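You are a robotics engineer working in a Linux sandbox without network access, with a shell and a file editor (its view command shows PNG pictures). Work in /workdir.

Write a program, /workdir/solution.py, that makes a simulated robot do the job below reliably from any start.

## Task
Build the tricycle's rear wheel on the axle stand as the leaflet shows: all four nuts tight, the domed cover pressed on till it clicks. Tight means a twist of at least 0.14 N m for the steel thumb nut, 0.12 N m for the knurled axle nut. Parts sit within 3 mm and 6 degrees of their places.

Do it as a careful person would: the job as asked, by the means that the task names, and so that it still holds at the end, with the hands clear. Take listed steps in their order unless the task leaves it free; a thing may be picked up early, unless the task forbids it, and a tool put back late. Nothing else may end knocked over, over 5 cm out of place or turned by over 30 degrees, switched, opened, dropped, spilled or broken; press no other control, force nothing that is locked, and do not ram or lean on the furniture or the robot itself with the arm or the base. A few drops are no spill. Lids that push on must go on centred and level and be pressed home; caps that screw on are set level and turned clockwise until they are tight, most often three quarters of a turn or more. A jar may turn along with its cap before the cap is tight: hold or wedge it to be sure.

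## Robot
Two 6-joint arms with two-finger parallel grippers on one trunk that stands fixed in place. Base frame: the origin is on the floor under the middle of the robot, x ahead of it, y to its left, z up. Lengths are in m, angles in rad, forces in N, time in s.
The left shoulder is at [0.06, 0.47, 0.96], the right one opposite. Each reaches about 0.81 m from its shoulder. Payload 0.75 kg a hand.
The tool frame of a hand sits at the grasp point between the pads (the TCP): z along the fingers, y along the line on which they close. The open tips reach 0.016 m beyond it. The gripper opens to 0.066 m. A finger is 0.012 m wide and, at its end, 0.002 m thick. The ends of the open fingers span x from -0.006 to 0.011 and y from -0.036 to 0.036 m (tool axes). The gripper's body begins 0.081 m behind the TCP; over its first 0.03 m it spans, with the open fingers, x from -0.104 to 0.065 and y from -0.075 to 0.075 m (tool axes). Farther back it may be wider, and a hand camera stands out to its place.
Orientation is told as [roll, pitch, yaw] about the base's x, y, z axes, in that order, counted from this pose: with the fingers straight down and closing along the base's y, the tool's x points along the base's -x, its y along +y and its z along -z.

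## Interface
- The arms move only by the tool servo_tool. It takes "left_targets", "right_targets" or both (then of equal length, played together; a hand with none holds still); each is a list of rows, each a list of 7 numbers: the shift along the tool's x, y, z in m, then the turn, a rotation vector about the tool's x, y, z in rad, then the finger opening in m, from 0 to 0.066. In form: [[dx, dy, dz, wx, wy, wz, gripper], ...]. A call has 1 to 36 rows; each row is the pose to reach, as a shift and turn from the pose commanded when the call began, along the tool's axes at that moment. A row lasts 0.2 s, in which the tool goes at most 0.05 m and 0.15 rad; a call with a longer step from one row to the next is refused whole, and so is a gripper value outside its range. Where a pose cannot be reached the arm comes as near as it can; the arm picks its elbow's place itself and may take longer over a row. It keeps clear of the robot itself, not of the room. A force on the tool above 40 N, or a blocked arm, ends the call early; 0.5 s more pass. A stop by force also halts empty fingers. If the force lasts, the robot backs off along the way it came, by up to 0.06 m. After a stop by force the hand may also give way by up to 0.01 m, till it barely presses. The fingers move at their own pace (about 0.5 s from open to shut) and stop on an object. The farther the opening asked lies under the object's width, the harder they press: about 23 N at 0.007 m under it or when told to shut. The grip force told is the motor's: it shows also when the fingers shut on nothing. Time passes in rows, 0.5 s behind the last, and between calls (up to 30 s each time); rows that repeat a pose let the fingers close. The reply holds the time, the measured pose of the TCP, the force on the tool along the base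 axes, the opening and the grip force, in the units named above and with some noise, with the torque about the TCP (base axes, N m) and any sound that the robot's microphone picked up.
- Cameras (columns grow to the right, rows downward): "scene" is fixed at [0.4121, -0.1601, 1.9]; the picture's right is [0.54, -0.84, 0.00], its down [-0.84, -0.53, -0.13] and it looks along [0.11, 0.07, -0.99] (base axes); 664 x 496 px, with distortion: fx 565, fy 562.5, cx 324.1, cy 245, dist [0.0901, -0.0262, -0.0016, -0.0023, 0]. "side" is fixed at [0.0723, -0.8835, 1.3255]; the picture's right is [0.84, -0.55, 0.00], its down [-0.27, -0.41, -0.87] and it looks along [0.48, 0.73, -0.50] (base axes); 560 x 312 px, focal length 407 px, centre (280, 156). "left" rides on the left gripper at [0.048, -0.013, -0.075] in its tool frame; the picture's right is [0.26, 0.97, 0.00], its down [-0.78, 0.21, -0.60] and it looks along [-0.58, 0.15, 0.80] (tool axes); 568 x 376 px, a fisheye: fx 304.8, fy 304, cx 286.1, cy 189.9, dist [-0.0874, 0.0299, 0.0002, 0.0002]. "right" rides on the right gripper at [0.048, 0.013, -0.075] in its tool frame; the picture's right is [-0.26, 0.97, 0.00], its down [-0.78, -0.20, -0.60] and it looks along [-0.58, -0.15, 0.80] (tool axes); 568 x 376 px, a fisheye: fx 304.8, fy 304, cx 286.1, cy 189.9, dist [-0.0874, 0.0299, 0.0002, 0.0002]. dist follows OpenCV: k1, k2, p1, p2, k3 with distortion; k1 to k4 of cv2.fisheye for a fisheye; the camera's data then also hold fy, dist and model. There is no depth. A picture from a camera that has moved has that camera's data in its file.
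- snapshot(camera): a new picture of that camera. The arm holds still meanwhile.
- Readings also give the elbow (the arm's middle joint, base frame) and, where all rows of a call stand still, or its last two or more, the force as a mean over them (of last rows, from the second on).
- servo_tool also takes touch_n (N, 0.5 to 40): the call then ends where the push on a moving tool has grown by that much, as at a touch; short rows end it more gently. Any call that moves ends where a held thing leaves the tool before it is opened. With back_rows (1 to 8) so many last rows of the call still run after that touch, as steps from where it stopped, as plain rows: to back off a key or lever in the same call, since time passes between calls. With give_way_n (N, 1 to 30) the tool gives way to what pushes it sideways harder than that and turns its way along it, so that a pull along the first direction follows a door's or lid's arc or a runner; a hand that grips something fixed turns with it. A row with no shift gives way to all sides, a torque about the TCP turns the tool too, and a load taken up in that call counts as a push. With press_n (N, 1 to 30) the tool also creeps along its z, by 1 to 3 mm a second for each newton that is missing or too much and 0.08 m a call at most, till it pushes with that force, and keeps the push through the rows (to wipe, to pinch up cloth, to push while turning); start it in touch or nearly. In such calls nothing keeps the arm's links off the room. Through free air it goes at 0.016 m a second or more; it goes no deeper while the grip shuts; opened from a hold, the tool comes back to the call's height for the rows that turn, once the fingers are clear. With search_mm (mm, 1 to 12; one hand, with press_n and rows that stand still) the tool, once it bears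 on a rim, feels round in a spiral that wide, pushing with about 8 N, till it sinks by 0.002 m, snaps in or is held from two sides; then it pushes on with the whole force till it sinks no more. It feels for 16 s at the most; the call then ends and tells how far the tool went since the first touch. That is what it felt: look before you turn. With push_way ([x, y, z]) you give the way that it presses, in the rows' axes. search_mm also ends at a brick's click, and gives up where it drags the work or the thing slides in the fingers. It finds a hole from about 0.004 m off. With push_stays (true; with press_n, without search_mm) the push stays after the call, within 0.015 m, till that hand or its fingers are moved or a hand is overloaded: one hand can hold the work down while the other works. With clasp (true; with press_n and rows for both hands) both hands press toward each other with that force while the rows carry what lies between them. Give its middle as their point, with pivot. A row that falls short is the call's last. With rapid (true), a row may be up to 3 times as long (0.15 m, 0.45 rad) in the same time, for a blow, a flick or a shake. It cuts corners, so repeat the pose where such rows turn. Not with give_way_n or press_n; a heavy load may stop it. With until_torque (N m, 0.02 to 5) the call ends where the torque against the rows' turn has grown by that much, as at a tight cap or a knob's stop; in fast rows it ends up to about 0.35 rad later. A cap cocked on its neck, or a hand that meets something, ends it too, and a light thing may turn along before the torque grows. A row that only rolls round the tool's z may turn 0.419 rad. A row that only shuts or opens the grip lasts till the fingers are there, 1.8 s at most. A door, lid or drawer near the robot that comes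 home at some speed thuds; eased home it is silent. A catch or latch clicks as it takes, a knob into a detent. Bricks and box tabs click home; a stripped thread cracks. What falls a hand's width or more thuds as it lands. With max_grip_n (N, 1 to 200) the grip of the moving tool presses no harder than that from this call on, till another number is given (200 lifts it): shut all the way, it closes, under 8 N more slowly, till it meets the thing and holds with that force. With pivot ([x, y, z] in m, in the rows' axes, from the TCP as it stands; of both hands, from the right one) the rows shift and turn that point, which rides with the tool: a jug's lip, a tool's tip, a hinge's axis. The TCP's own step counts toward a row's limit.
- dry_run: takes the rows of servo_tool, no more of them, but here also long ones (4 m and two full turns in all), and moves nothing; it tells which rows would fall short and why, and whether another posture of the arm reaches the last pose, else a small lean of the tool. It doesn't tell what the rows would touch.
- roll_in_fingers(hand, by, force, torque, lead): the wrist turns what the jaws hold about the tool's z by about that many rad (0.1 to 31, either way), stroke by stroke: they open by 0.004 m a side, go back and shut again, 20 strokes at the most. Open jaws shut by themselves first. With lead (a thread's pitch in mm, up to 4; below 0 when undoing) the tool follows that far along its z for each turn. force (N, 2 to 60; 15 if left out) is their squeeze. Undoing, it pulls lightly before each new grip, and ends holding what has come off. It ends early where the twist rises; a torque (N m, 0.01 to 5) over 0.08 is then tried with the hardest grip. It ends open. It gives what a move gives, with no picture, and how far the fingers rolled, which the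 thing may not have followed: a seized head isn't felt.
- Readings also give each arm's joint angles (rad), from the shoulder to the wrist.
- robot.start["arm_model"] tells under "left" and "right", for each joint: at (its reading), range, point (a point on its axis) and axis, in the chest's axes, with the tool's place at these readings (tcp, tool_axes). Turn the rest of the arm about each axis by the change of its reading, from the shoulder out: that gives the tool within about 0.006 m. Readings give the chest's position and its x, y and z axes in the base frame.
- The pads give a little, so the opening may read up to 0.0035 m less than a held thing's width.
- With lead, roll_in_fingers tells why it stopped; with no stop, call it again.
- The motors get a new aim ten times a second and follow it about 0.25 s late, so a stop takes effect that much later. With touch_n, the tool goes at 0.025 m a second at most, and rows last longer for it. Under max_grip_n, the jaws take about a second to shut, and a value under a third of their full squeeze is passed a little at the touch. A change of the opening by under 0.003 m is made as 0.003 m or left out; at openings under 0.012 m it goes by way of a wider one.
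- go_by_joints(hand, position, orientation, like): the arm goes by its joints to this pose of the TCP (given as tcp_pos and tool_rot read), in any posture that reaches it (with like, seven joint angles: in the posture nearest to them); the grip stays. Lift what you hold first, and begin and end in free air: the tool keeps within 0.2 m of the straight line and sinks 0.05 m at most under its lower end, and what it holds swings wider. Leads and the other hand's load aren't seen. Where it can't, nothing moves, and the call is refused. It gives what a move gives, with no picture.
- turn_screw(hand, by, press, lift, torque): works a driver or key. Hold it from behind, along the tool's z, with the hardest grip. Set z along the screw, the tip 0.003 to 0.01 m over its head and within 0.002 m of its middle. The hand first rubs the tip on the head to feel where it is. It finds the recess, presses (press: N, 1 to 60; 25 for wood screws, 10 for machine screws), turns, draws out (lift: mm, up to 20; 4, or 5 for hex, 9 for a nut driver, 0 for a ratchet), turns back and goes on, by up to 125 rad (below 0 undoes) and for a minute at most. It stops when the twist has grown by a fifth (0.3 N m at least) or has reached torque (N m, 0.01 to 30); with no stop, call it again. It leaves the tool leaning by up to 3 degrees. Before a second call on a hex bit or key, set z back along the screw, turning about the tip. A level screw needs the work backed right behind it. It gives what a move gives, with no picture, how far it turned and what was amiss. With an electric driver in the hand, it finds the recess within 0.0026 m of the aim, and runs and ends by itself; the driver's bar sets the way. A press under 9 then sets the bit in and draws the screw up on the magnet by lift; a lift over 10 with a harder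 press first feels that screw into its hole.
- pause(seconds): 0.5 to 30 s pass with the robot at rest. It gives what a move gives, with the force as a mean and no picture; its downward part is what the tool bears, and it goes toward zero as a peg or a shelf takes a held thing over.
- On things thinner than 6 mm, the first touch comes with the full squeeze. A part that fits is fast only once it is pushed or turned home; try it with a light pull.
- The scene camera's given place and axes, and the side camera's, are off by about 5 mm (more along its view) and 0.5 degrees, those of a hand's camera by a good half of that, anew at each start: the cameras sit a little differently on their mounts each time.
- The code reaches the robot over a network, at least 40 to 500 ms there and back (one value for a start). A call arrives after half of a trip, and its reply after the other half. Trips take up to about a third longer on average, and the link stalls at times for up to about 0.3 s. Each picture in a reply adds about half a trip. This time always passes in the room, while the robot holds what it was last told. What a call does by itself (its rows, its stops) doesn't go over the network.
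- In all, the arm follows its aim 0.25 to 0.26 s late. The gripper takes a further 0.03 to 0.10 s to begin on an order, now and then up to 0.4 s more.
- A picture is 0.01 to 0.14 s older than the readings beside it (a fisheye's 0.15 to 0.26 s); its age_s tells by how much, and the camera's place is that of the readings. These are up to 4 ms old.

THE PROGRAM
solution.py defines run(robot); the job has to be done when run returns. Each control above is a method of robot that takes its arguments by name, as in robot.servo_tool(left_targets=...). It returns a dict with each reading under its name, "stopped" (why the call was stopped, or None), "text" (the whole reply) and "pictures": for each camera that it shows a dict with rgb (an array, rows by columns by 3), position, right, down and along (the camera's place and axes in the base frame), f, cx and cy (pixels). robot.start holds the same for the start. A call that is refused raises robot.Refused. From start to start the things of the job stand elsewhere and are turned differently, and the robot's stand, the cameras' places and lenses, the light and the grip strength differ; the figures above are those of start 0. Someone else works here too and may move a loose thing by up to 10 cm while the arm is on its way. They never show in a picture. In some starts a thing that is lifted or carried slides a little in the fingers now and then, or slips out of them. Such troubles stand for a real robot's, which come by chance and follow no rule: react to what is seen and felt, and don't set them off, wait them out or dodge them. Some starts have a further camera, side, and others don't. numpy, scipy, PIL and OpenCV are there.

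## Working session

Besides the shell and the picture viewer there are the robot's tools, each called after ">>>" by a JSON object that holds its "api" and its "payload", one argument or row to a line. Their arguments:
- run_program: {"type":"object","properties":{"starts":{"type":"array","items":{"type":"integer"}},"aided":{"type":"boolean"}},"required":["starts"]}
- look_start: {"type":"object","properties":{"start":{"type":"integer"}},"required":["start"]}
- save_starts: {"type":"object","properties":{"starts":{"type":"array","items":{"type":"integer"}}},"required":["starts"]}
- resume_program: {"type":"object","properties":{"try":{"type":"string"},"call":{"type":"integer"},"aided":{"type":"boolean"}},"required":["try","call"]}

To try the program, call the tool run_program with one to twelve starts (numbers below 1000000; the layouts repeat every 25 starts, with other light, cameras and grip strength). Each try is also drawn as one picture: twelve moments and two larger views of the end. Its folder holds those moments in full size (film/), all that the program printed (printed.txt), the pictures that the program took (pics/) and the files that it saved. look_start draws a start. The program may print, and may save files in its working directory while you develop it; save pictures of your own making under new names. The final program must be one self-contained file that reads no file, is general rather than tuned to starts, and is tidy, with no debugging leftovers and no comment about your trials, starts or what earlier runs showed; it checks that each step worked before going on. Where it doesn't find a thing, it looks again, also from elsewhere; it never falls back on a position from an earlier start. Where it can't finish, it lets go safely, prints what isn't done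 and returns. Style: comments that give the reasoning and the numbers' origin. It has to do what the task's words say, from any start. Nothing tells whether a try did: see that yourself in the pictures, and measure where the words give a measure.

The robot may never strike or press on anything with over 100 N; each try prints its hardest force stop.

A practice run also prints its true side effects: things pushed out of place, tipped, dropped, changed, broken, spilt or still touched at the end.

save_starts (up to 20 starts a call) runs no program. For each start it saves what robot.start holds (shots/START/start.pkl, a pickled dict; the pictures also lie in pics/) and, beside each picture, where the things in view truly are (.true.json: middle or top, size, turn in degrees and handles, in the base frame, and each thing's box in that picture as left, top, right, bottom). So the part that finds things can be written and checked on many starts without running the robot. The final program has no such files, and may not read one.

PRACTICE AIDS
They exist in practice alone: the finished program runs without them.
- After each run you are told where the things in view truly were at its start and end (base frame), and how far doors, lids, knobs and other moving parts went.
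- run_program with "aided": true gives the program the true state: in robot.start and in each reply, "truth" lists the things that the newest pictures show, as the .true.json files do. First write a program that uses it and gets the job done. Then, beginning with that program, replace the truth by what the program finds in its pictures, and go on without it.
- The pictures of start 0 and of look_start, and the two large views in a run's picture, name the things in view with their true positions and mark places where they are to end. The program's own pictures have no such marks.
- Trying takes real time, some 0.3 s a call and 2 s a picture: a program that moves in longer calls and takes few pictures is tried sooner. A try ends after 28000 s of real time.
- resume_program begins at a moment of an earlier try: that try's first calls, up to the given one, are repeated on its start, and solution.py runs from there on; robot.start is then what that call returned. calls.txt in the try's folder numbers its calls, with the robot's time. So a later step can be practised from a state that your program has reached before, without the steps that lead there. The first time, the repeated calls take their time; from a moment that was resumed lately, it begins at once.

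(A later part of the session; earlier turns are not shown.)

```bash
cd /workdir; cat src/d_arm.py src/e_find.py
```

```text
# ---------------------------------------------------------------------- the arms

class Trouble(Exception):
    """A step that went wrong, and why."""


ACROSS = np.array([0.0, 1.0, 0.0])
WIDE_OPEN = 66 * MM
# Joint angles here: waist, upper arm from the upright, elbow bend, forearm roll, wrist pitch, hand
# roll. The bounds keep off the stops, the straight elbow and the straight wrist, where it would flip.
LOWEST = np.array([-2.0, -1.0, 0.28, -2.6, 0.3, -2.8])
HIGHEST = np.array([2.0, 1.36, 2.7, 2.6, 2.1, 2.8])
STIFFNESS = np.array([43, 265, 227, 10.4, 37, 10.4])     # N m per rad that a joint is off its aim
# What sets the true hand apart from the read one, with its usual size: the joints' zeros, the shift
# and turn of the arm's foot against the bench, and the shift and turn of the camera on the hand.
ERROR_SIZES = np.array([0.015] * 3 + [0.04] * 3 + [0.010] * 3 + [0.010] * 3 + [0.0025] * 3 + [0.004] * 3)


class Arm:
    """One arm: its kinematics, what its pictures have told of its errors, and its moves."""

    def __init__(self, robot, side):
        self.robot, self.side = robot, side
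        model = robot.start["arm_model"][side]
        point = np.array(model["point"])
        self.shoulder = point[1] + robot.start["chest position"]
        self.links = [norm(point[3] - point[1]), norm(point[5] - point[3]), norm(model["tcp"] - point[5])]
        self.errors, self.error_cov = np.zeros(18), np.diag(ERROR_SIZES ** 2)
        self.read(robot.start)
        self.aim, self.opening = self.q.copy(), WIDE_OPEN
        self.extra_lead = np.zeros((2, 6))      # learnt part of the lead, moving down and up in angle
        self.mounts = []                        # the camera in the tool frame, as the readings give it
        self.cast = None                        # the camera's tint
        self.held = None                        # the part in the fingers, in the tool frame

    # Kinematics as read.

    def chain(self, q):
        """TCP, tool axes and the 6 x 6 Jacobian at the joint angles q."""
        p, R, points, axes = self.shoulder, np.eye(3), [], []
        upper, fore, hand = self.links
        for angle, axis, length in zip(q, (UP, ACROSS, ACROSS, UP, ACROSS, UP), (0, upper, fore, 0, hand, 0)):
            points.append(p)
            axes.append(R @ axis)
            R = R @ turn(axis * angle)
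            p = p + R[:, 2] * length
        axes = np.array(axes)
        return p, R, np.vstack([cross(axes, p - np.array(points)).T, axes.T])

    def angles(self, p, R):
        upper, fore, hand = self.links
        wrist = p - R[:, 2] * hand - self.shoulder
        bend = np.arccos(np.clip((wrist @ wrist - upper ** 2 - fore ** 2) / (2 * upper * fore), -1, 1))
        waist = azimuth_of(wrist)
        lift = (np.arctan2(norm(wrist[:2]), wrist[2])
                - np.arctan2(fore * np.sin(bend), upper + fore * np.cos(bend)))
        W = (turn(UP * waist) @ turn(ACROSS * (lift + bend))).T @ R
        return np.array([waist, lift, bend, np.arctan2(W[1, 2], W[0, 2]), np.arccos(np.clip(W[2, 2], -1, 1)),
                         np.arctan2(W[2, 1], -W[2, 0])])

    def read(self, reply):
        R = Rotation.from_euler("xyz", reply[self.side + "_tool_rot"]).as_matrix() @ FINGERS_DOWN
        self.q = self.angles(np.array(reply[self.side + "_tcp_pos"]), R)
        self.width = reply[self.side + "_gripper_width"]
        self.reply = reply

    # Kinematics as calibrated.

    def pose(self, q=None):
        """Where the hand truly is, in the bench's frame."""
        p, R, _ = self.chain((self.q if q is None else q) + self.errors[:6])
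        foot = turn(self.errors[9:12])
        return self.shoulder + self.errors[6:9] + foot @ (p - self.shoulder), foot @ R

    def solve(self, p, R):
        foot = turn(self.errors[9:12])
        return self.angles(self.shoulder + (p - self.shoulder - self.errors[6:9]) @ foot,
                           foot.T @ R) - self.errors[:6]

    def slack(self, p, R):
        """How far (rad) the joint nearest to its bound is inside it; below 0 the pose is out of reach."""
        q = self.solve(p, R)
        return min((q - LOWEST).min(), (HIGHEST - q).min())

    def mount(self):
        p, R = (np.mean(values, 0) for values in zip(*self.mounts))
        return p, Rotation.from_matrix(R).as_matrix()

    def camera(self, q):
        """The camera's true pose, and how it changes (shift, turn) with each of the errors."""
        p, R = self.pose(q)
        offset, axes = self.mount()
        eye = p + R @ (offset + self.errors[12:15])
        joints = self.chain(q + self.errors[:6])[2]
        J = np.zeros((6, 18))
        J[:, :6] = np.vstack([joints[:3] - skew(eye - p) @ joints[3:], joints[3:]])
        J[:, 6:12] = np.block([[np.eye(3), -skew(eye - self.shoulder)], [np.zeros((3, 3)), np.eye(3)]])
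        J[:, 12:] = np.kron(np.eye(2), R)
        return eye, R @ turn(self.errors[15:]) @ axes, J

    def hand_in(self, view):
        """The hand's pose when the view was taken, from the camera's."""
        offset, axes = self.mount()
        R = view.R @ (turn(self.errors[15:]) @ axes).T
        return view.p - R @ (offset + self.errors[12:15]), R

    def calibrate_mount(self, picture):
        """The fingers show where the camera sits on the hand."""
        view = self.view_of(picture)
        view.hidden = View(picture).hidden
        offset, axes = self.mount()
        view.p, view.R = offset, axes
        fingers = [Body(f"finger {s}", ACROSS * s * self.width / 2) for s in (1, -1)]
        edges = [visible_edges(view, finger) for finger in fingers]
        points = np.vstack([finger.p + edge[0] for finger, edge in zip(fingers, edges)])
        shifts = np.mgrid[-8:8.1:0.8, -7:7.1:0.8, -9:9.1:1.5].reshape(3, -1).T * MM
        score = edge_agreement(view, edge_map(view, 1.5), view.project(points - shifts[:, None]),
                               np.vstack([edge[2] for edge in edges]))
        expect(view, ERROR_SIZES[12], ERROR_SIZES[15])
        view.p = offset + shifts[score.argmax()]
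        fit([view], fingers, (5, 4, 3, 2, 1.5))
        if view.match < 0.7:
            return False
        self.errors[12:] = np.r_[view.p - offset, rotvec(view.R @ axes.T)]
        self.error_cov[12:, 12:] = view.cov + np.diag([0.3 * MM] * 3 + [0.001] * 3) ** 2
        return True

    def view_of(self, picture):
        """The picture as a View at the calibrated pose, with the fingers masked out."""
        view = View(picture, 1.0 if self.cast is None else self.cast)
        p, R, _ = self.chain(self.q)
        self.mounts.append(((view.p - p) @ R, R.T @ view.R))
        offset, axes = self.mount()
        R = view.R @ axes.T
        view.q = self.q = self.angles(view.p - R @ offset, R)     # the picture has the newest reading
        # The joints creep and flex a little between pictures, so old pictures slowly lose weight.
        self.error_cov[6:12, 6:12] += np.diag([0.3 * MM] * 3 + [0.0004] * 3) ** 2
        self.expect_view(view)
        p, R = self.pose()
        mask = np.zeros(view.hidden.shape, np.uint8)
        share = np.linspace(0, 1, 5)[:, None, None, None]     # straight edges bend in a fisheye
        for side in (1, -1):
            for piece in FINGER:
                corners = (piece + ACROSS * self.width / 2) * (1, side, 1)
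                points = (corners[:, None] * share + corners * (1 - share)).reshape(-1, 3)
                cv2.fillConvexPoly(mask, cv2.convexHull(view.project(p + points @ R.T).astype(np.int32)), 1)
        view.hidden |= cv2.dilate(mask, np.ones((7, 7))) > 0
        return view

    def expect_view(self, view):
        """Set a view to the camera's calibrated pose, free to move by as much as that is in doubt."""
        view.p, view.R, J = self.camera(view.q)
        view.cov = J @ self.error_cov @ J.T + np.diag([0.15 * MM] * 3 + [0.0006] * 3) ** 2
        view.prior, view.placed = (view.p.copy(), view.R.copy(), np.linalg.inv(view.cov)), False
        return view.prior

    def snapshot(self):
        picture = self.robot.snapshot(camera=self.side)["pictures"][self.side]
        if self.cast is None:       # the first picture is a wide one, with the table in it
            self.cast = colour_cast(picture)
        return self.view_of(picture)

    def learn(self, view, prior):
        """Kalman step: take the view's fitted pose into the errors."""
        p, R, information = prior
        gain = self.error_cov @ self.camera(view.q)[2].T @ information
        self.errors += gain @ np.r_[view.p - p, rotvec(view.R @ R.T)]
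        self.error_cov -= gain @ (np.linalg.inv(information) - view.cov) @ gain.T

    # Moves.

    def send(self, aims, **options):
        """Play these joint aims as rows; steps over the rows' limits are cut into shorter ones."""
        rows, last = [], self.aim
        for aim in aims:
            (p0, R0, _), (p1, R1, _) = self.chain(last), self.chain(aim)
            n = int(max(norm(p1 - p0) / 0.046, norm(rotvec(R0.T @ R1)) / 0.138)) + 1
            rows += [last + (aim - last) * (i + 1) / n for i in range(n)]
            last = aim
        while rows:
            part, rows = rows[:36], rows[36:]
            p0, R0, _ = self.chain(self.aim)
            targets = [[*((p - p0) @ R0).tolist(), *rotvec(R0.T @ R).tolist(), float(self.opening)]
                       for p, R, _ in map(self.chain, part)]
            self.read(self.robot.servo_tool(**{self.side + "_targets": targets}, **options))
            if self.reply["stopped"]:
                self.aim = self.q.copy()    # a stop leaves the aim where the arm is
                return False
            self.aim = part[-1]
        return True

    def leads(self, q):
        """How far the aim has to be ahead of each joint to move it down and up in angle.

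        Friction holds a joint until then. For the shoulder and the elbow it grows with the weight
        they bear, so with the reach of the wrist and of the forearm.
        """
        upper, fore, _ = self.links
        forearm = fore * np.sin(q[1] + q[2])
        reach = upper * np.sin(q[1]) + forearm
        return self.extra_lead + [[-0.0045, -0.002 - 0.033 * reach, 0.012 - 0.07 * forearm, -0.003, -0.003, -0.003],
                                  [0.0045, 0.005, 0.008, 0.003, 0.002, 0.003]]

    def follow(self, path, rest=1, free=True, **options):
        """Take the joints along `path`, leading each by its friction. `free`: nothing is touched."""
        lead, last, way, aims = self.aim - self.q, self.q, np.zeros(6), []
        for q in path:
            share = np.minimum(np.abs(q - last) / 0.001, 1)
            lead = lead + share * (np.where(q > last, *self.leads(q)[::-1]) - lead)
            way += share * (np.sign(q - last) - way)
            aims.append(q + lead)
            last = q
        if not self.send(aims + aims[-1:] * rest, **options):
            return False
        if free and rest:
            # The wrist joints jitter from call to call, so they teach less.
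            miss = (last - self.q) * np.abs(way) * [0.8, 0.8, 0.7, 0.3, 0.3, 0.3]
            self.extra_lead += np.clip(miss, -0.01, 0.01) * [0.7 - 0.3 * way, 0.7 + 0.3 * way]
        return True

    def line(self, p, R, step=0.03, start=None):
        """Joint angles along the straight way to a pose, eased at both ends."""
        p0, R0 = start or self.pose()
        w = rotvec(R @ R0.T)
        n = int(max(norm(p - p0) / step, norm(w) / 0.1)) + 1
        return [self.solve(p0 + (p - p0) * s, turn(w * s) @ R0) for s in eased(n)]

    def move(self, p, R, step=0.03, **options):
        return self.follow(self.line(p, R, step), **options)

    def arc(self, start, end, step=0.04):
        """A long way: straight in the joints, which never takes the wrist through its flip."""
        (p0, R0), (p1, R1) = self.pose(start), self.pose(end)
        n = int(max(norm(p1 - p0) / step, norm(rotvec(R1 @ R0.T)) / 0.11, np.abs(end - start).max() / 0.2)) + 1
        return [start + (end - start) * s for s in eased(n)]

    def settle(self, p, R, tolerance, tries=4, step=0.03):
        """Go to a pose and correct until the TCP is within `tolerance` (m; one, or one per axis)."""
        for _ in range(tries):
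            if not self.move(p, R, step):
                return False
            if norm((self.pose()[0] - p) / tolerance) < 1:
                break
        return True

    def grip(self, opening, **options):
        self.opening = float(np.clip(opening, 0, WIDE_OPEN))
        return self.send([self.aim], **options)


def eased(n):
    """Shares of a way in about n steps; longer ways get short first and last steps against sway."""
    steps = np.ones(n) if n < 3 else np.r_[0.4, np.ones(n - 1), 0.4, 0.2]
    return np.cumsum(steps) / steps.sum()


# ------------------------------------------------------ finding things in pictures

BIG = ("studded disc", "tyre", "drilled disc")
SMALL = ("collar", "thumb nut", "bush", "washer", "axle nut", "cover")
COUNT = {"thumb nut": 3}    # one of each other part
EITHER_WAY_UP = ("collar", "washer", "axle nut", "tyre")


def top_view(view, image, origin, half, pitch):
    """`image` laid on the level plane through the body `origin`: values, places, where it is seen."""
    x, y = np.meshgrid(*(np.arange(-h, h, pitch) for h in half), indexing="ij")
    places = origin.p + np.dstack([x, y, 0 * x]) @ origin.R.T
    uv = view.project(places)
    seen = view.shows(uv, 1) & ((places - view.p) @ view.R[:, 2] > 0.02)
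    return view.sample(uv, image), places, seen


def peaks(score, apart, least, most):
    """Indices of the highest local maxima."""
    rows, columns = np.nonzero((score >= cv2.dilate(score, np.ones((apart, apart)))) & (score > least))
    order = np.argsort(-score[rows, columns])[:most]
    return rows[order], columns[order]


def has_colour(kind, rgb):
    """From 0 to 1, how much each pixel has that thing's colour. Ratios stand any light."""
    r, g, b = np.moveaxis(rgb + 1, -1, 0)
    if kind == "board":
        value = np.minimum(((r - b) / (r + b) - 0.1) / 0.08, (1.5 - r / g) / 0.1) * (r > 0.7 * np.median(r))
    elif kind == "tyre":
        value = (0.85 * np.median(r) - np.maximum(r, g)) / (0.2 * np.median(r))
    else:
        value = (r / g - 1.4) / 0.2
    return np.clip(value, 0, 1).astype(np.float32)


def colour_places(view, kind, origin, half, yaw=0.0):
    """The likeliest places of a large thing: its colour within its outline and not around it."""
    pitch = 5 * MM
    colour, places, seen = top_view(view, has_colour(kind, view.smooth), origin, half, pitch)
    x, y = np.mgrid[-90:91, -90:91] * pitch
    if kind == "board":
        x, y = np.abs(x * np.cos(yaw) + y * np.sin(yaw)), np.abs(y * np.cos(yaw) - x * np.sin(yaw))
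        inside, outside = (x < 0.16) & (y < 0.39), (x < 0.2) & (y < 0.43)
    else:
        radius, r = RADIUS[kind], np.hypot(x, y)[66:-66, 66:-66]
        inside, outside = (r < radius) & (r > (0.066 if kind == "tyre" else 0)), r < radius + 0.03
    kernel = inside / inside.sum() - (outside & ~inside) / (outside & ~inside).sum()
    score = cv2.filter2D((colour - 0.5) * seen, -1, kernel.astype(np.float32), borderType=cv2.BORDER_CONSTANT)
    best = peaks(score, 11, 0.12, 4)
    return list(zip(score[best], places[best]))


def align_by_wood(view, board, things):
    """Bring a view that is off by degrees to where it shows wood just where the bare board is."""
    pitch, half = 4 * MM, np.array([0.2, 0.44])
    x, y = np.meshgrid(*(np.arange(-h, h, pitch) for h in half))
    bare = ((np.abs(x) < 0.16) & (np.abs(y) < 0.39)).ravel()
    X = board.p + np.c_[x.ravel(), y.ravel(), 0 * x.ravel()] @ board.R.T
    for body in things:
        bare &= ~body.shape.blocks((X - body.p) @ body.R, (view.p - body.p) @ body.R)
    plan = cv2.GaussianBlur(bare.reshape(x.shape).astype(np.float32), (0, 0), 1)
    uv = np.mgrid[4:view.width:9, 4:view.height:9].reshape(2, -1).T.astype(float)
    uv = uv[view.shows(uv)]
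    wood, rays = has_colour("board", view.sample(uv)) - 0.5, view.rays(uv)
    mean, cov, random = np.zeros(6), 2 * view.cov, np.random.default_rng(0)
    for _ in range(12):     # draw poses, keep the best tenth, and draw again about those
        moves = random.multivariate_normal(mean, cov, 300)
        sight = rays @ Rotation.from_rotvec(-moves[:, 3:]).as_matrix() @ board.R
        eye = ((view.p + moves[:, :3] - board.p) @ board.R)[:, None]
        hits = eye[..., :2] + sight[..., :2] * eye[..., 2:] / np.maximum(-sight[..., 2:], 1e-3)
        score = view.sample((hits + half) / pitch, plan) @ wood - 0.1 * (moves @ view.prior[2] * moves).sum(1)
        best = moves[np.argsort(-score)[:30]]
        mean, cov = best.mean(0), 1.3 * np.cov(best.T) + 0.1 * cov
    view.p, view.R = view.p + mean[:3], turn(mean[3:]) @ view.R


def blobs(view, origin, half):
    """Places that differ in colour from what lies around them, over about a small part's width."""
    rgb, places, seen = top_view(view, view.smooth, origin, half, 2 * MM)
    sight = view.p - places
    distance = np.linalg.norm(sight, axis=2)
    seen &= (distance < 0.48) & (sight[..., 2] > 0.35 * distance)
    if not seen.any():
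        return []
    rgb = np.clip(rgb, 0, 255).astype(np.uint8)
    nearest = distance_transform_edt(~seen, return_distances=False, return_indices=True)
    rgb = rgb[tuple(nearest)]       # what isn't seen counts as its nearest neighbour that is
    ground = cv2.medianBlur(rgb, 41).astype(np.float32)     # a median keeps the board's edge
    odd = np.minimum(np.linalg.norm(rgb - ground, axis=2) / (ground.mean(2) + 30) / 0.45, 1) * seen
    score = np.zeros(seen.shape, np.float32)
    for width in (4, 7):    # a blob falls off in all directions, a stripe or an edge only in one
        smooth = cv2.GaussianBlur(odd.astype(np.float32), (0, 0), width)
        xx, yy, xy = (cv2.Sobel(smooth, cv2.CV_32F, *order, scale=width ** 2 / 4) for order in ((2, 0), (0, 2), (1, 1)))
        score = np.maximum(score, (-(xx + yy) / 2 - np.hypot((xx - yy) / 2, xy)) * seen)
    best = peaks(score, 11, 0.11, 20)
    return list(zip(score[best], places[best]))


def shifted_to_edges(view, field, body, radius, pitch, others=()):
    """Slide a guess over the level plane to where the picture's edges agree best; gives its merit."""
    pixel = norm(body.p - view.p) / view.focal[0]
    local, uv, normal, _ = visible_edges(view, body, others, max(3, RADIUS.get(body.kind, 0.1) / pixel / 8))
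    if len(uv) < 12:
        return -np.inf
    steps = np.arange(-radius, radius + 1e-9, pitch)
    shifts = np.array([(x, y, 0) for x in steps for y in steps])
    if body.kind in SMALL:      # a small part moves in the picture without changing its form
        uv = uv + (view.project(body.middle + shifts) - view.project(body.middle))[:, None]
    else:
        uv = view.project(body.p + local @ body.R.T + shifts[:, None])
    score = edge_agreement(view, field, uv, normal)
    body.p = body.p + shifts[score.argmax()]
    return score.max() * np.sqrt(len(normal))


def spun_to_edges(view, disc, others, spins):
    """Turn a disc by that one of `spins` which lays its three studs or holes on the picture's edges."""
    start, scores = disc.R, []
    for spin in spins:
        disc.R = start @ turn(UP * spin)
        local, uv, normal, _ = visible_edges(view, disc, others, 2)
        near = np.abs(np.hypot(local[:, 0], local[:, 1]) - STUD_CIRCLE) < 11 * MM
        agreement = edge_agreement(view, view.edges(), uv[near], normal[near]) if near.any() else 0
        scores.append((agreement - 0.05) * near.sum() * (1 - 0.1 * abs(spin) / spins[-1]))
    if max(scores) > 4:
        start = start @ turn(UP * spins[np.argmax(scores)])
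    disc.R = start


def evidence(body):
    """After a fit: outline that lies on edges speaks for a guess, the rest against it."""
    return (body.match - 0.4) * body.seen


def colour_fits(view, body):
    """Tells apart what has nearly the same outline: the black collar from the brass nut, and so on."""
    angle = np.arange(24) * np.pi / 12
    ring = np.c_[np.cos(angle), np.sin(angle), 0 * angle]

    def colours(X):
        uv = view.project(X)
        return view.sample(uv[view.shows(uv)]) + 1

    # The upper face shows a part's own colour; the sides of bright metal mirror the wood.
    face = body.middle + body.axis * np.sign(body.axis[2]) * HEIGHT[body.kind] / 2 * (abs(body.axis[2]) > 0.5)
    r = RADIUS[body.kind] * (0.88 if body.kind == "tyre" else 0.7)
    own, around = colours(face + r * ring @ body.R.T), colours(body.middle + 2.4 * r * ring)
    if len(own) < 4 or len(around) < 4:
        return False
    red, green, blue = np.median(own, 0)
    light, yellow = green / np.median(around), (green - blue) / (green + blue)
    if body.kind.endswith("disc"):
        return red > 1.4 * green
    if body.kind in ("collar", "tyre"):
        return light < 0.9 and yellow < 0.22
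    if body.kind == "axle nut":
        return red < 1.9 * green and (yellow > 0.09 or green > 235)     # glare bleaches the brass
    if body.kind in ("washer", "cover"):
        middle = colours(face + np.vstack([ring * r * MM for r in (2, 5, 8)]) @ body.R.T)
        if len(middle) and (middle.std(0).max() > 0.1 * middle.mean()) != (body.kind == "washer"):
            return False    # the one has a hole, the other is plain
    return yellow < 0.27 and (light > 0.62 or body.kind in ("thumb nut", "washer"))
```

```bash
cd /workdir; cat src/f_bench.py
```

```text
# ------------------------------------------------------------- what lies where

WORK_AREA = (0.23, 0.57)    # half sizes, about the board's middle, of where parts are sought


class Bench:
    """The robot's picture of the work place, and the looking that keeps it true."""

    def __init__(self, robot):
        self.robot = robot
        self.left, self.right = self.arms = [Arm(robot, side) for side in ("left", "right")]
        self.board = self.stand = self.axle = None
        self.wheel = None       # all that is built, as one body that can spin on the axle
        self.loose, self.built = [], []     # the loose parts; the kinds of the built ones
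        self.strange = []       # places where something showed that could not be made out

    def other(self, arm):
        return self.left if arm is self.right else self.right

    def on_board(self, p):
        """How far (m) inside the board's edge a place is, and the way out over the nearest edge."""
        local = (p - self.board.p) @ self.board.R
        inside = np.array([0.16, 0.39]) - np.abs(local[:2])
        i = inside.argmin()
        return inside[i], self.board.R[:, i] * np.sign(local[i])

    def floor(self, p):
        return self.board.p[2] - (BOARD_THICKNESS if self.on_board(p)[0] < 0 else 0)

    def held(self, arm):
        p, R = arm.pose()
        return [Body(arm.held.kind, p + R @ arm.held.p, R @ arm.held.R)] if arm.held else []

    def standing(self):
        return [self.stand] + [self.wheel] * bool(self.built) + self.loose

    def things(self, but=None):
        bodies = self.standing() + [b for arm in self.arms for b in self.held(arm)]
        return [body for body in bodies if body is not but]

    # Room for the hand.

    def clearance(self, p, R, opening, but=None):
        """Least distance from the hand at this pose to the table, the leaflet and the things on it."""
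        X = p + hand_points(opening) @ R.T
        local = (X - self.board.p) @ self.board.R
        over_board = (np.abs(local[:, :2]) < (0.163, 0.393)).all(1)
        # The fingertips may come close to the table; their height is planned apart.
        gap = min((local[:, 2] + BOARD_THICKNESS * ~over_board).min() + 6 * MM,
                  (0.185 + 0.2 * local[:, 2] - local[:, 0]).min())      # the leaflet leans back behind the board
        for body in self.standing():
            if body is not but and (norm(body.p - p) < 0.3 or body is self.stand):
                gap = min(gap, body.shape.distance((X - body.p) @ body.R).min())
        return gap

    def rest(self, arm):
        """Up and back beside the trunk, clear of the other arm's work and the scene camera's view."""
        p = np.array([0.24, 0.33 * np.sign(arm.shoulder[1]), 0.98])
        if norm(arm.pose()[0] - p) > 0.04:
            self.cross_to(arm, p, leaning(0.5 * azimuth_of(p - arm.shoulder), 0), rest=0)

    def cross_to(self, arm, p, R, **options):
        """Go to a pose over everything that stands in the way."""
        here, axes = arm.pose()
        for lift in np.arange(0, 0.2, 0.015):
            level = min(here[2], p[2]) + lift
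            over = [np.r_[point[:2], max(point[2], level)] for point in (here, p)]
            start, end = arm.solve(over[0], axes), arm.solve(over[1], R)
            if all(self.clear_way(arm, *arm.pose(start + (end - start) * s)) for s in np.linspace(0, 1, 16)[1:-1]):
                break
        path = arm.line(over[0], axes) if over[0][2] > here[2] + 1 * MM else []
        path += arm.arc(start, end)
        path += arm.line(p, R, start=(over[1], R)) if over[1][2] > p[2] + 1 * MM else []
        return arm.follow(path, **options)

    def clear_way(self, arm, p, R):
        """Whether a hand in passing, and what it holds, keeps a safe 15 mm from everything."""
        if self.stand is None:
            return p[2] > 0.9
        if arm.held:
            kind, axes = arm.held.kind, R @ arm.held.R
            angle = np.arange(24) * np.pi / 12
            ring = RADIUS[kind] * np.c_[np.cos(angle), np.sin(angle), 0 * angle]
            X = p + R @ arm.held.p + np.vstack([ring * s for s in (0, 0.25, 0.5, 0.75, 1)]) @ axes.T
            if X[:, 2].min() < self.board.p[2] + 0.012 or any(
                    body.shape.distance((X - body.p) @ body.R).min() < 0.013
                    for body in self.standing()):
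                return False
        return p[2] > self.board.p[2] + 0.035 and self.clearance(p, R, arm.width) > 0.015

    # Looking.

    def look(self, arm):
        """A picture from the hand, its pose fitted to the board, the stand and the wheel so far."""
        view = arm.snapshot()
        self.place(arm, view)
        return view

    def place(self, arm, view):
        """Fit the view to the landmarks; if they lie on its edges, the arm learns from that."""
        cov = arm.error_cov
        for lost in (0, 0.3):
            arm.error_cov = cov + np.diag(np.r_[lost * ERROR_SIZES[:12], np.zeros(6)]) ** 2
            prior, trials = arm.expect_view(view), [copy.copy(view)]
            if np.trace(view.cov[3:, 3:]) > (0.25 * DEG) ** 2:  # enough to take one edge for its neighbour
                trials.append(copy.copy(view))
                align_by_wood(trials[-1], self.board, self.things())
            for trial in trials:
                near = [body for body in self.loose if norm(body.p - view.p) < 0.3 and body.resting]
                # Loose parts tie the pictures together where little else shows, but only loosely.
                marks = [expect(body.copy(), (1 * MM, 1 * MM, 0.3 * MM), 0.003, 0.02) for body in near]
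                trial.wheel = [self.wheel_in(trial)] if self.built else []
                fit([trial], [self.board, self.stand] + trial.wheel + marks, (4, 3, 2, 1.5),
                    [body for body in self.loose if body not in near] + self.held(arm))
            best = max(trials, key=evidence)
            if best.seen > 40 and best.match > 0.55:
                view.__dict__.update(best.__dict__, placed=True)
                arm.learn(view, prior)
                self.wheel, = view.wheel or [self.wheel]
                return
        arm.error_cov = cov
        arm.expect_view(view)
        view.prior, view.match, view.seen = None, 0, 0

    def wheel_in(self, view):
        """The wheel, ready for a fit: it has a little play on the axle, and spins at a touch."""
        wheel = self.wheel.copy()
        wheel.p, wheel.R = self.axle, turn(UP * azimuth_of(wheel.R[:, 0]))
        if "studded disc" in self.built and norm(view.p - self.axle) < 0.3:
            spun_to_edges(view, wheel, self.things(self.wheel), np.arange(-12, 12.1, 1.5) * DEG)
        return expect(wheel, 0.3 * MM, 0.004, 0.02)

    def look_at(self, arm, point, distance, leans=(-0.15, 0.05, 0.25, 0.45, 0.65), turns=(0, 0.3, -0.3, 0.6, -0.6)):
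        """Look at a point from `distance` or a little more, as steeply as the arm can."""
        # Just short of the fingertips, the picture is free on both sides.
        sight = unit(np.array([-0.42, 0.0, 0.9]))
        outward = azimuth_of(point - arm.shoulder)
        for far, lean, off in itertools.product((distance, distance + 0.03, distance + 0.06), leans, turns):
            R = leaning(0.7 * outward + off, lean)
            p = point - R @ (arm.mount()[0] + far * sight)
            if arm.slack(p, R) > 0.04 and self.clearance(p, R, WIDE_OPEN) > 0.025:
                self.rest(self.other(arm))
                arm.opening = WIDE_OPEN
                self.cross_to(arm, p, R, rest=2)
                return self.look(arm)
        return None

    def recognise(self, view, place, kinds, radius=12 * MM):
        """The part of one of these kinds that best explains the edges near a place, or None."""
        field, guesses = view.edges(), []
        others = [body for body in self.things()
                  if body not in self.loose or norm((body.middle - place)[:2]) > radius + 8 * MM]
        for kind in kinds:
            for body, resting in self.guesses(kind, place):
                odds = 1 if body.tilt < 0.01 else 0.85 if body.tilt < 3 else 0.75    # most parts stand upright
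                merit = shifted_to_edges(view, field, body, radius, max(radius / 8, 1.5 * MM), others)
                guesses.append((merit * odds, odds, resting, body))
        best = None
        for merit, odds, resting, body in sorted(guesses, key=lambda guess: -guess[0])[:8]:
            if merit > 0:
                self.refine(body, [view], resting, others, (4, 3, 2, 1.5))
                if body.kind.endswith("disc"):
                    spun_to_edges(view, body, others, np.arange(-60, 60, 1.5) * DEG)
                    self.refine(body, [view], resting, others, (2, 1.5))
                body.merit = (body.all_round - 0.35) * body.seen * odds
                if (body.seen > 15 and body.all_round > 0.45 and colour_fits(view, body)
                        and (best is None or body.merit > best.merit)):
                    best = body
        return best

    def guesses(self, kind, place):
        """The ways in which a part may lie at a place, each with whether it stands flat."""
        inside, outward = self.on_board(place)
        top, radius, half = self.board.p[2], RADIUS[kind], HEIGHT[kind] / 2
        floors = [z for z, there in ((top, inside > -0.012), (top - BOARD_THICKNESS, inside < 0.012 - radius)) if there]
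        poses = [(floor + half, UP, True) for floor in floors]
        if kind == "washer":
            poses.append((top + PEG_SHOULDER + half, UP, True))
        if kind in ("thumb nut", "bush"):
            poses += [(floor + half, -UP, True) for floor in floors]
        if kind in SMALL and radius < 0.015:
            full = np.pi if kind in EITHER_WAY_UP else 2 * np.pi
            # Of two like ends, the top is the one that fell outwards, off the board.
            ways = azimuth_of(outward) + np.arange(-full / 2, full / 2, np.pi / 6)
            poses += [(floor + radius, heading(way), False) for floor in floors for way in ways]
        if -radius - 0.012 < inside < 0.014:    # over half off the board, resting on its edge
            for tilt in (np.arcsin(min(BOARD_THICKNESS / (share * radius), 0.7)) for share in (1, 1.7)):
                poses.append((top - BOARD_THICKNESS + radius * np.sin(tilt) + half * np.cos(tilt),
                              UP * np.cos(tilt) + outward * np.sin(tilt), False))
        for z, axis, resting in poses:
            yield Body(kind, np.r_[place[:2], z] - axis * half, swing(UP, axis)), resting

    def refine(self, body, views, resting, others, reaches=(3, 2, 1.5), steady=False):
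        """Fit a loose part; one that stands flat keeps its height and stays level."""
        spin = 0.1 if body.kind.endswith("disc") else 0.01
        if resting or steady:
            expect(body, (0.01, 0.01, 0.4 * MM if resting else 1 * MM), 0.005, spin)
        else:
            expect(body, (0.01, 0.01, 2 * MM), 0.2)
        fit(views, [body], reaches, others)
        body.resting = resting

    def note(self, body):
        """Enter a part that was seen, unless a clearer sighting speaks against it."""
        rivals = [old for old in self.loose if norm(old.middle - body.middle) < 0.018]
        left = COUNT.get(body.kind, 1) - self.built.count(body.kind)
        alike = sorted((old for old in self.loose if old.kind == body.kind and old not in rivals),
                       key=lambda old: -old.merit)
        rivals += alike[max(left - 1, 0):]
        if left and all(body.merit > old.merit for old in rivals):
            self.loose = [old for old in self.loose if old not in rivals] + [body]
            self.strange += [old.middle for old in rivals]
        else:
            self.strange.append(body.middle)

    def doubtful(self):
        """The places where something showed that no known part accounts for."""
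        self.strange = [place for i, place in enumerate(self.strange)
                        if all(norm((place - other)[:2]) > 0.02 for other in self.strange[:i])
                        and all(norm((place - body.middle)[:2]) > RADIUS[body.kind] + 0.008 for body in self.loose)]
        return self.strange

    def missing(self):
        return 11 - len(self.loose + self.built) - sum(bool(arm.held) for arm in self.arms)

    def nearer_arm(self, place):
        return self.right if norm((place - self.right.shoulder)[:2]) < 0.72 else self.left

    def spot_small(self, view):
        """Note all small parts that a hand's picture shows."""
        plane = Body("board", self.board.p + UP * 0.01, self.board.R)
        for score, place in blobs(view, plane, WORK_AREA):
            around = place + np.array([(0, 0, 0), (1, 0, 0), (-1, 0, 0), (0, 1, 0), (0, -1, 0)]) * 6 * MM
            if not any(body.shape.blocks((around - body.p) @ body.R, (view.p - body.p) @ body.R).sum() > 3
                       for body in self.things() if body.kind not in SMALL):
                body = self.recognise(view, place, SMALL)
                if body:
                    self.note(body)
                elif score > 0.17:
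                    self.strange.append(place)

    def spot_big(self, view, kinds=BIG):
        plane = Body("board", self.board.p + UP * 0.012, self.board.R)
        for group in (("tyre",), ("studded disc", "drilled disc")):
            for _, place in colour_places(view, group[0], plane, WORK_AREA) if set(group) & set(kinds) else ():
                body = norm((place - self.axle)[:2]) > 0.1 and self.recognise(view, place, group)
                if body:
                    self.note(body)

    def survey(self):
        """Look over the whole board with both hands, and from other places while parts are missing."""
        self.strange = []
        for x, shift in ((-0.09, 0), (-0.03, 0.08), (-0.12, -0.08)):
            for arm, stations in ((self.right, (0.03, -0.15, -0.33)), (self.left, (0.16, 0.34))):
                views = [self.look_at(arm, self.board.p + self.board.R @ (x, shift + y, 0), 0.3) for y in stations]
                for view in filter(None, views):
                    self.place(arm, view)   # again, with what the later pictures have taught
                    if view.placed:
                        self.spot_big(view)
                        self.spot_small(view)
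            for place in sorted(self.doubtful(), key=lambda place: -self.on_board(place)[0])[:4]:
                view = self.missing() and self.look_at(self.nearer_arm(place), place, 0.15)
                if view and view.placed:
                    self.spot_small(view)
            if not self.missing():
                return

    def find_board(self, picture):
        """Fit the board and the stand to a fixed camera's picture; they then define the bench's frame."""
        view = View(picture, colour_cast(picture))
        reach = Body("board", (0.55, 0, 0.75))     # the area before the robot, at the height of a table
        _, place, yaw = max(((*best, yaw) for yaw in np.arange(-30, 31, 3) * DEG
                             for best in colour_places(view, "board", reach, (0.55, 0.9), yaw)[:1]),
                            key=lambda found: found[0], default=(0, None, 0))
        if place is None:
            return False
        fixture = Body("fixture", place, turn(UP * yaw))
        shifted_to_edges(view, view.edges(), fixture, 0.03, 0.003)
        fit([view], [expect(fixture, (0.02, 0.02, 0.005), 0.002, 0.05)], (8, 5, 3, 2, 1.5))
        # The board is level, which the camera's given pose misses by a little.
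        fixture.R = turn(UP * azimuth_of(fixture.R[:, 0]))
        fit([expect(view, 0.008, 0.7 * DEG)], [expect(fixture, (0.01, 0.01, 1e-5), 1e-4, 0.05)], (3, 2, 1.5))
        if fixture.all_round < 0.4:
            return False
        self.board, self.stand = (Body(kind, fixture.p, fixture.R) for kind in ("board", "stand"))
        self.axle = fixture.p + fixture.R @ AXLE
        self.wheel = Body("wheel", self.axle)
        self.spot_big(view)
        return True


def hand_points(opening):
    """Points all over the fingers and the gripper's body, in the tool frame."""
    blade, root = FINGER
    share = np.linspace(0, 1, 9)[:, None, None]
    finger = np.vstack([(blade[:4] * (1 - share) + blade[[4, 6, 5, 7]] * share).reshape(-1, 3), root])
    finger = finger + ACROSS * opening / 2
    return np.vstack([finger, finger * (1, -1, 1), PALM])
```

```bash
cd /workdir; cat src/g_handle.py src/h_job.py
```

```text
# -------------------------------------------------------- taking and passing parts

PINCH = np.array([3.5, 0, 11]) * MM     # in the tool frame: where the toed-in fingertips press
TIP_CORNERS = FINGER[0][:2]
# For each part, in mm: the width that the fingers meet, the best height to pinch it at, and the
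# height of what lies under the fingertips there (on the board, on the part or on the wheel).
GRIPS = {kind: np.array(sizes) * MM for kind, sizes in {
    "collar": (21.4, 7, 0), "studded disc": (21.6, 26, 12), "tyre": (19.3, 14, 8),
    "drilled disc": (32.2, 10, 2.7), "thumb nut": (19.8, 15.5, 0), "bush": (26, 15, 7), "washer": (39.2, 3, 0),
    "axle nut": (20.8, 7, 0), "cover": (38, 10, 2)}.items()}
TYRE_WALL = 76.3 * MM       # radius of the middle of the tyre's wall
PLAY = 14 * MM              # the fingers come down this much wider than the part
HOVER = 32 * MM             # height over a grasp from which the hand looks and comes down
SPINS = np.arange(0, 360, 10) * DEG


def grasp(kind, spin, slant, side=1):
    """A part as it sits in the hand, taken with the fingers at `slant` to its axis.

    The tyre is too wide for the hand and is taken by its wall, on the hand's left or right `side`.
    """
    _, height, ledge = GRIPS[kind]
    R = leaning(spin, slant)
    p = -R @ PINCH + (side * TYRE_WALL * R[:, 1] if kind == "tyre" else 0)
    p[2] += max(height, ledge + 0.8 * MM - ((TIP_CORNERS - PINCH) @ R[2]).min())
    return Body(kind, -p @ R, R.T)


def hand_for(held, p, R):
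    """The hand's pose that puts what it holds at the pose p, R."""
    R = R @ held.R.T
    return p - R @ held.p, R


def lowest_point(body):
    """Height of the lowest point of a part, however it is turned."""
    _, _, _, outer, z0, z1 = body.shape.tubes.T
    return body.p[2] + (np.minimum(z0 * body.axis[2], z1 * body.axis[2]) - outer * np.sin(body.tilt)).min()


def lowest_tip(p, R, opening):
    return p[2] + (TIP_CORNERS @ R[2]).min() - abs(R[2, 1]) * opening / 2


class Handler(Bench):
    """Finds parts, picks them up, and passes or turns them until the right hand holds them well."""

    def ease(self, arm, p, R, opening, but=None, rise=HOVER):
        """Up to 1: how well a hand reaches a pose from above and has room there; 0 or less: not at all."""
        reach = (min(arm.slack(p, R), arm.slack(p + UP * rise, R)) - 0.015) / 0.3
        if reach <= 0:
            return 0.0
        room = (self.clearance(p, R, opening, but) - 1 * MM) / (4.5 * MM)
        return min(reach, room, 1) * (0.6 + 0.2 * np.cos(arm.solve(p, R)[[3, 5]]).sum())

    def best_seat(self, held, seats, rise):
        """Of the ways to put the held part on its seat, the easiest: (ease, the part's pose)."""
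        opening = GRIPS[held.kind][0] + 8 * MM
        return max(((self.ease(self.right, *hand_for(held, seat.p, seat.R), opening, rise=rise), seat)
                    for seat in seats), key=lambda way: way[0])

    def grasps(self, arm, part, slants):
        """The grasps that this arm can take on a part where it lies: (ease, slant, the part in the hand)."""
        opening = GRIPS[part.kind][0] + PLAY
        for slant, spin, side in itertools.product(slants, SPINS, (1, -1) if part.kind == "tyre" else (1,)):
            held = grasp(part.kind, spin, slant, side)
            p, R = hand_for(held, part.p, part.R)
            if R[2, 2] > -0.55 or abs(R[2, 1]) > 0.3:       # from above, and closing about level
                continue
            floor = max(self.floor(p + R @ (PINCH + ACROSS * s * opening / 2)) for s in (1, -1))
            short = max(floor + 0.5 * MM - lowest_tip(p, R, opening), 0)
            if short < 3 * MM:
                held.p = held.p - UP * short @ R
                ease = self.ease(arm, p + UP * short, R, opening, part)
                if ease > 0:
                    yield ease * (1 - 2 * abs(R[2, 1])) * (1 - short / (6 * MM)), slant, held

    def locate(self, kind):
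        """The part of this kind, freshly seen from close by; if it was moved, it is sought again."""
        for _ in range(5):
            parts = [body for body in self.loose if body.kind == kind]
            if not parts:
                self.survey()
                continue
            part = max(parts, key=lambda body: body.merit)
            arm = self.nearer_arm(part.p)
            self.loose.remove(part)
            for distance in (0.12 + RADIUS[kind], 0.25):
                self.loose.append(part)
                view = self.look_at(arm, part.middle, distance)
                self.loose.remove(part)
                if view is None:
                    continue
                found = self.recognise(view, part.middle, SMALL if kind in SMALL else (kind,))
                if found:
                    self.note(found)
                else:
                    self.spot_big(view)
                    self.spot_small(view)
                if found and found.kind == kind and found in self.loose:
                    found.views = [view]
                    return found
                if any(body.kind == kind for body in self.loose) and kind != "thumb nut":
                    break
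        raise Trouble(f"the {kind} is nowhere to be seen")

    def pick(self, arm, part, held, giver=None):
        """Take a part with this grasp. False if it had moved or did not come along."""
        width = GRIPS[part.kind][0]
        p, R = hand_for(held, part.p, part.R)
        if not giver:
            self.rest(self.other(arm))
        arm.opening = width + PLAY
        self.cross_to(arm, p + UP * HOVER, R, rest=2)
        view, seen = self.look(arm), part.copy()
        self.refine(seen, [view], part.resting, self.things(part), (6, 4, 3, 2, 1.5))
        if seen.match < 0.4 or norm(seen.p - part.p) > 5 * MM:
            print(f"the {part.kind} is not as it was seen", seen.all_round, (seen.p - part.p) / MM)
            return False
        self.refine(seen, [view] + part.views, False, self.things(part), (2, 1.5), steady=part.resting)
        print("pick", part.kind, "moved", (seen.p - part.p) / MM, "match %.2f" % seen.match, "tilt %.1f" % (seen.tilt / DEG))
        p = p + seen.middle - part.middle
        arm.settle(p + UP * 12 * MM, R, 1.5 * MM, 2, 0.012)
        arm.settle(p, R, np.array([1, 1, 0.5]) * MM, 3, 0.005)
        print("  at", (arm.pose()[0] - p) @ leaning(azimuth_of(-R[:, 0]), 0) / MM, rotvec(arm.pose()[1] @ R.T) / DEG)
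        p0 = arm.pose()[0]
        arm.grip(0)
        p, R = arm.pose()
        arm.held = Body(part.kind, (seen.p - p) @ R, R.T @ seen.R)
        arm.held.p -= ACROSS * ((arm.held.p + arm.held.axis * GRIPS[part.kind][1])[1] if part.kind != "tyre" else 0)
        print("  width %.1f of %.1f" % (arm.width / MM, width / MM), arm.reply[arm.side + "_gripper_force"], (p - p0) / MM)
        self.loose.remove(part)
        if giver:
            giver.grip(width + PLAY)
            giver.move(giver.pose()[0] + UP * 0.05, giver.pose()[1], 0.015, rest=0)
            self.rest(giver)
        else:
            arm.move(p + UP * HOVER, R, 0.012, rest=2)
        return self.check_hold(arm, self.look(arm))

    def check_hold(self, arm, view):
        """Measure how the part sits in the hand, where it may have slid or swung; False if it is gone."""
        p, R = arm.hand_in(view)
        held, best = arm.held, (-np.inf,)
        x, z = np.mgrid[-7:7.1:0.7, -7:7.1:1.0].reshape(2, -1) * MM
        shifts = np.c_[x, 0 * x, z] @ R.T
        for pivot in (0, -0.1, 0.1, -0.2, 0.2):
            swung = turn(ACROSS * pivot)
            body = Body(held.kind, p + R @ (PINCH + swung @ (held.p - PINCH)), R @ swung @ held.R)
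            local, _, normal, _ = visible_edges(view, body, spacing=5)
            if len(local):
                score = edge_agreement(view, view.edges(), view.project(body.p + local @ body.R.T + shifts[:, None]), normal)
                score -= 5 * np.hypot(x, z) + 0.2 * abs(pivot)
                best = max(best, (score.max(), body.p + shifts[score.argmax()], body.R), key=lambda trial: trial[0])
        body = expect(Body(held.kind, p + R @ held.p, R @ held.R), 1.5 * MM, 0.1, 0.03)
        if len(best) > 1:
            body.p, body.R = best[1:]
        fit([view], [body], (3, 2, 1.5))
        new = Body(body.kind, (body.p - p) @ R, R.T @ body.R)
        print("  hold: match %.2f/%.2f n %d" % (body.match, body.all_round, body.seen), "shift", (new.middle - arm.held.middle) @ R.T @ leaning(azimuth_of(-R[:, 0]), 0) @ FINGERS_DOWN / MM,
              "turn", rotvec(new.R @ arm.held.R.T) / DEG, "width %.1f" % (arm.width / MM))
        if body.match > 0.4:
            arm.held = new
        return arm.width > GRIPS[body.kind][0] - 6 * MM

    def free_spots(self, kind):
        """Places on the board that both hands reach and nothing lies near, the best first."""
        x, y = np.mgrid[-0.12:0.121:0.02, -0.36:0.361:0.02].reshape(2, -1)
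        X = self.board.p + np.c_[x, y, 0 * x] @ self.board.R.T
        room = np.min([body.shape.distance((X + UP * 0.008 - body.p) @ body.R)
                       for body in self.standing()]
                      + [np.linalg.norm(X - place, axis=1) - 0.015 for place in self.doubtful()], 0) - RADIUS[kind]
        far = np.linalg.norm((X - self.right.shoulder)[:, :2], axis=1)
        return X, np.minimum(room / 0.045, 1) - np.abs(far - 0.62) / 0.2 - 9 * (room < 0.012) - 9 * (far > 0.7)

    def way_down(self, arm, held):
        """The best way to stand a held part on a free spot, as upright as the hand allows: merit, pose."""
        opening = GRIPS[held.kind][0] + PLAY
        spots, merit = self.free_spots(held.kind)
        merit -= np.maximum(np.linalg.norm((spots - arm.shoulder)[:, :2], axis=1) - 0.62, 0) / 0.1
        best = (-np.inf, None, None)
        upright = -rotvec(swing(FINGERS_DOWN @ held.axis, UP))[1]
        for lean in np.clip(upright + np.array([0, 8, -8]) * DEG, -31 * DEG, 50 * DEG):
            for i, azimuth in itertools.product(np.argsort(-merit)[:10], SPINS[::2]):
                R = leaning(azimuth, lean)
                body = Body(held.kind, R @ held.p, R @ held.R)
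                if merit[i] + 1 - 2 * body.tilt > best[0]:
                    p = spots[i] - body.middle * (1, 1, 0) - UP * min(lowest_point(body), lowest_tip(np.zeros(3), R, 0))
                    ease = self.ease(arm, p, R, opening)
                    if ease > 0 and merit[i] + ease - 2 * body.tilt > best[0]:
                        best = (merit[i] + ease - 2 * body.tilt, p, R)
        return best

    def set_down(self, arm):
        held, opening = arm.held, GRIPS[arm.held.kind][0] + PLAY
        _, p, R = self.way_down(arm, held)
        if p is None:
            raise Trouble(f"there is no place to put the {held.kind} down")
        self.cross_to(arm, p + UP * 20 * MM, R, rest=2)
        self.check_hold(arm, self.look(arm))
        arm.settle(p, R, np.array([3, 3, 0.7]) * MM, 3, 0.006)
        print("  down", (arm.pose()[0] - p) / MM)
        if arm.pose()[0][2] > p[2] + 4 * MM:    # something is in the way
            self.strange.append(p + R @ held.middle)
            arm.move(p + UP * HOVER, R, 0.015, rest=0)
            return self.set_down(arm)
        body, = self.held(arm)
        arm.held = None
        arm.grip(opening)
        self.loose.append(body)
        arm.move(p + UP * HOVER, R, 0.015, rest=0)

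    def hand_over(self, seats, rise):
        """The tyre is too big for any free spot, so it goes from the left hand to the right in the air."""
        left, right = self.arms
        centre, apart = np.array([0.47, 0, self.board.p[2] + 0.13]), 38 * DEG
        for _ in range(2):      # the second time with its sag in the fingers known
            self.cross_to(left, *hand_for(left.held, centre, turn(UP * (-apart - bearing(left.held.R.T)))), rest=2)
            self.check_hold(left, self.look(left))
        tyre, = self.held(left)
        tyre.views, left.held = [], None
        self.loose.append(tyre)
        ways = [grasp("tyre", apart - azimuth_of(tyre.R[:, 0]), slant, -1) for slant in np.arange(20, 51, 5) * DEG]
        held = max(ways, key=lambda held: min(self.ease(right, *hand_for(held, tyre.p, tyre.R), 0, tyre),
                                              self.best_seat(held, seats, rise)[0]))
        return self.pick(right, tyre, held, left)

    def take(self, kind, seats, rise):
        """Get a part into the right hand, held so that it can be put on one of the seats."""
        for _ in range(8):
            part = self.locate(kind)
            seat_ease, ways = {}, []
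            for ease, slant, held in self.grasps(self.right, part, np.arange(0, 51, 5) * DEG):
                key = (slant, held.p[1] > 0.03, bearing(held.R.T) if kind.endswith("disc") else 0)
                if key not in seat_ease:
                    seat_ease[key] = self.best_seat(held, seats, rise)[0]
                if seat_ease[key] > 0:
                    ways.append((min(ease, seat_ease[key]) + 0.2 * ease - 0.3 * slant, slant, held))
            if ways:
                merit, slant, held = max(ways, key=lambda way: way[0])
                print("take", kind, "merit %.2f slant %.0f" % (merit, slant / DEG))
                if self.pick(self.right, part, held):
                    return
                continue
            if kind == "tyre":
                ways = [(ease - abs(slant - 30 * DEG), held) for ease, slant, held in
                        self.grasps(self.left, part, np.arange(20, 51, 5) * DEG) if held.p[1] < 0]
                if self.pick(self.left, part, max(ways, key=lambda way: way[0])[1]) and self.hand_over(seats, rise):
                    return
                continue
            # Out of the right hand's reach, or lying askew: stand it somewhere better first.
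            ways = []
            for arm in self.arms:
                best = {}
                for ease, slant, held in self.grasps(arm, part, np.arange(-170, 181, 10) * DEG):
                    best[slant] = max(best.get(slant, (0, None)), (ease, held), key=lambda way: way[0])
                ways += [(ease + self.way_down(arm, held)[0], slant, arm, held) for slant, (ease, held) in best.items()]
            if not ways:
                raise Trouble(f"neither hand can get at the {kind}")
            merit, slant, arm, held = max(ways, key=lambda way: way[0])
            print("relay", kind, arm.side, "merit %.2f slant %.0f" % (merit, slant / DEG))
            if self.pick(arm, part, held):
                self.set_down(arm)
        raise Trouble(f"the {kind} could not be picked up")


# ------------------------------------------------------------ building the wheel

AXLE_TOP = 92.8 * MM


class Job(Handler):

    def over_axle(self, kind, height, spins=SPINS):
        return [Body(kind, self.axle + UP * height, turn(UP * spin)) for spin in spins]

    def line_up(self, seat, rise, over):
        """Bring the held part over its seat, checking by eye."""
        arm = self.right
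        self.cross_to(arm, *hand_for(arm.held, seat.p + UP * over, seat.R), rest=2)
        for gap in (7, 3):
            self.check_hold(arm, self.look(arm))
            p, R = hand_for(arm.held, seat.p + UP * (rise + gap * MM), seat.R)
            arm.settle(p, R, np.array([0.8, 0.8, 2]) * MM, 2, 0.008)
            self.tell(seat, "lined")

    def tell(self, seat, tag):
        arm = self.right
        body, = self.held(arm)
        F = leaning(azimuth_of(-arm.pose()[1][:, 0]), 0) @ FINGERS_DOWN
        r = arm.reply
        print("  [%d] %s" % (self.robot.n, tag), (body.p - seat.p) @ F / MM, "tilt", rotvec(body.R @ seat.R.T) @ F / DEG,
              "F", np.array(r.get("right_mean force", r["right_ft_force"])) @ F, "T", np.array(r["right_torque"]) @ F * 100, "w %.1f" % (arm.width / MM))

    def sink(self, seat, height, step):
        arm = self.right
        p, R = hand_for(arm.held, seat.p + UP * height, seat.R)
        arm.move(p, R, step, free=False, rest=2)
        self.tell(seat, "sink %.0f" % (height / MM))
        return arm.pose()[0][2] - p[2]

    def wiggle(self, seat, radius, push):
        """Stir the held part round its seat's axis under a light push, so that it finds its way on."""
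        arm = self.right
        p, R = hand_for(arm.held, seat.p, seat.R)
        p[2] = arm.pose()[0][2] - push
        shares = np.arange(1, 17) / 16
        arm.follow([arm.solve(p + radius * np.sin(np.pi * s) * heading(4 * np.pi * s), R) for s in shares], free=False, rest=2)
        self.tell(seat, "wiggle")
        return arm.pose()[0][2] - p[2]

    def enter(self, seat):
        """Count a part as built."""
        if seat.kind == "studded disc":
            self.wheel.R = seat.R
        self.wheel.shape.add(seat.shape, (seat.p - self.wheel.p) @ self.wheel.R)
        self.built.append(seat.kind)

    def let_go(self, seat, rise):
        arm = self.right
        p, R = arm.pose()
        arm.grip(GRIPS[seat.kind][0] + 10 * MM)
        self.enter(seat)
        arm.held = None
        arm.move(p + UP * rise, R, 0.015, rest=2)

    def around(self, nut, azimuth, slant):
        """The hand's pose on a nut, facing that way."""
        return hand_for(grasp(nut.kind, azimuth, slant), nut.p, np.eye(3))

    def sweep(self, nut, most=50 * DEG):
        """The slant at which the hand can swing widest round a nut: slant, first and last azimuth."""
        best, outward = (0, 0, 0), azimuth_of(nut.p - self.right.shoulder)
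        for slant in np.arange(25, 51, 5) * DEG:
            azimuths = outward + np.arange(most, -most - 0.01, -5 * DEG)
            free = [self.ease(self.right, *self.around(nut, a, slant), GRIPS[nut.kind][0] + 10 * MM, rise=5 * MM) > 0.1
                    for a in azimuths]
            print(slant / DEG, ''.join('.#'[int(f)] for f in free))
            for ok, run in itertools.groupby(zip(azimuths, free), key=lambda item: item[1]):
                run = [a for a, _ in run]
                if ok and run[0] - run[-1] > best[1] - best[2]:
                    best = (slant, run[0], run[-1])
        return best

    def swing_round(self, nut, slant, first, last, **options):
        arm = self.right
        n = int(abs(last - first) / 0.125) + 1
        return arm.follow([arm.solve(*self.around(nut, first + (last - first) * s, slant)) for s in eased(n)], **options)
```

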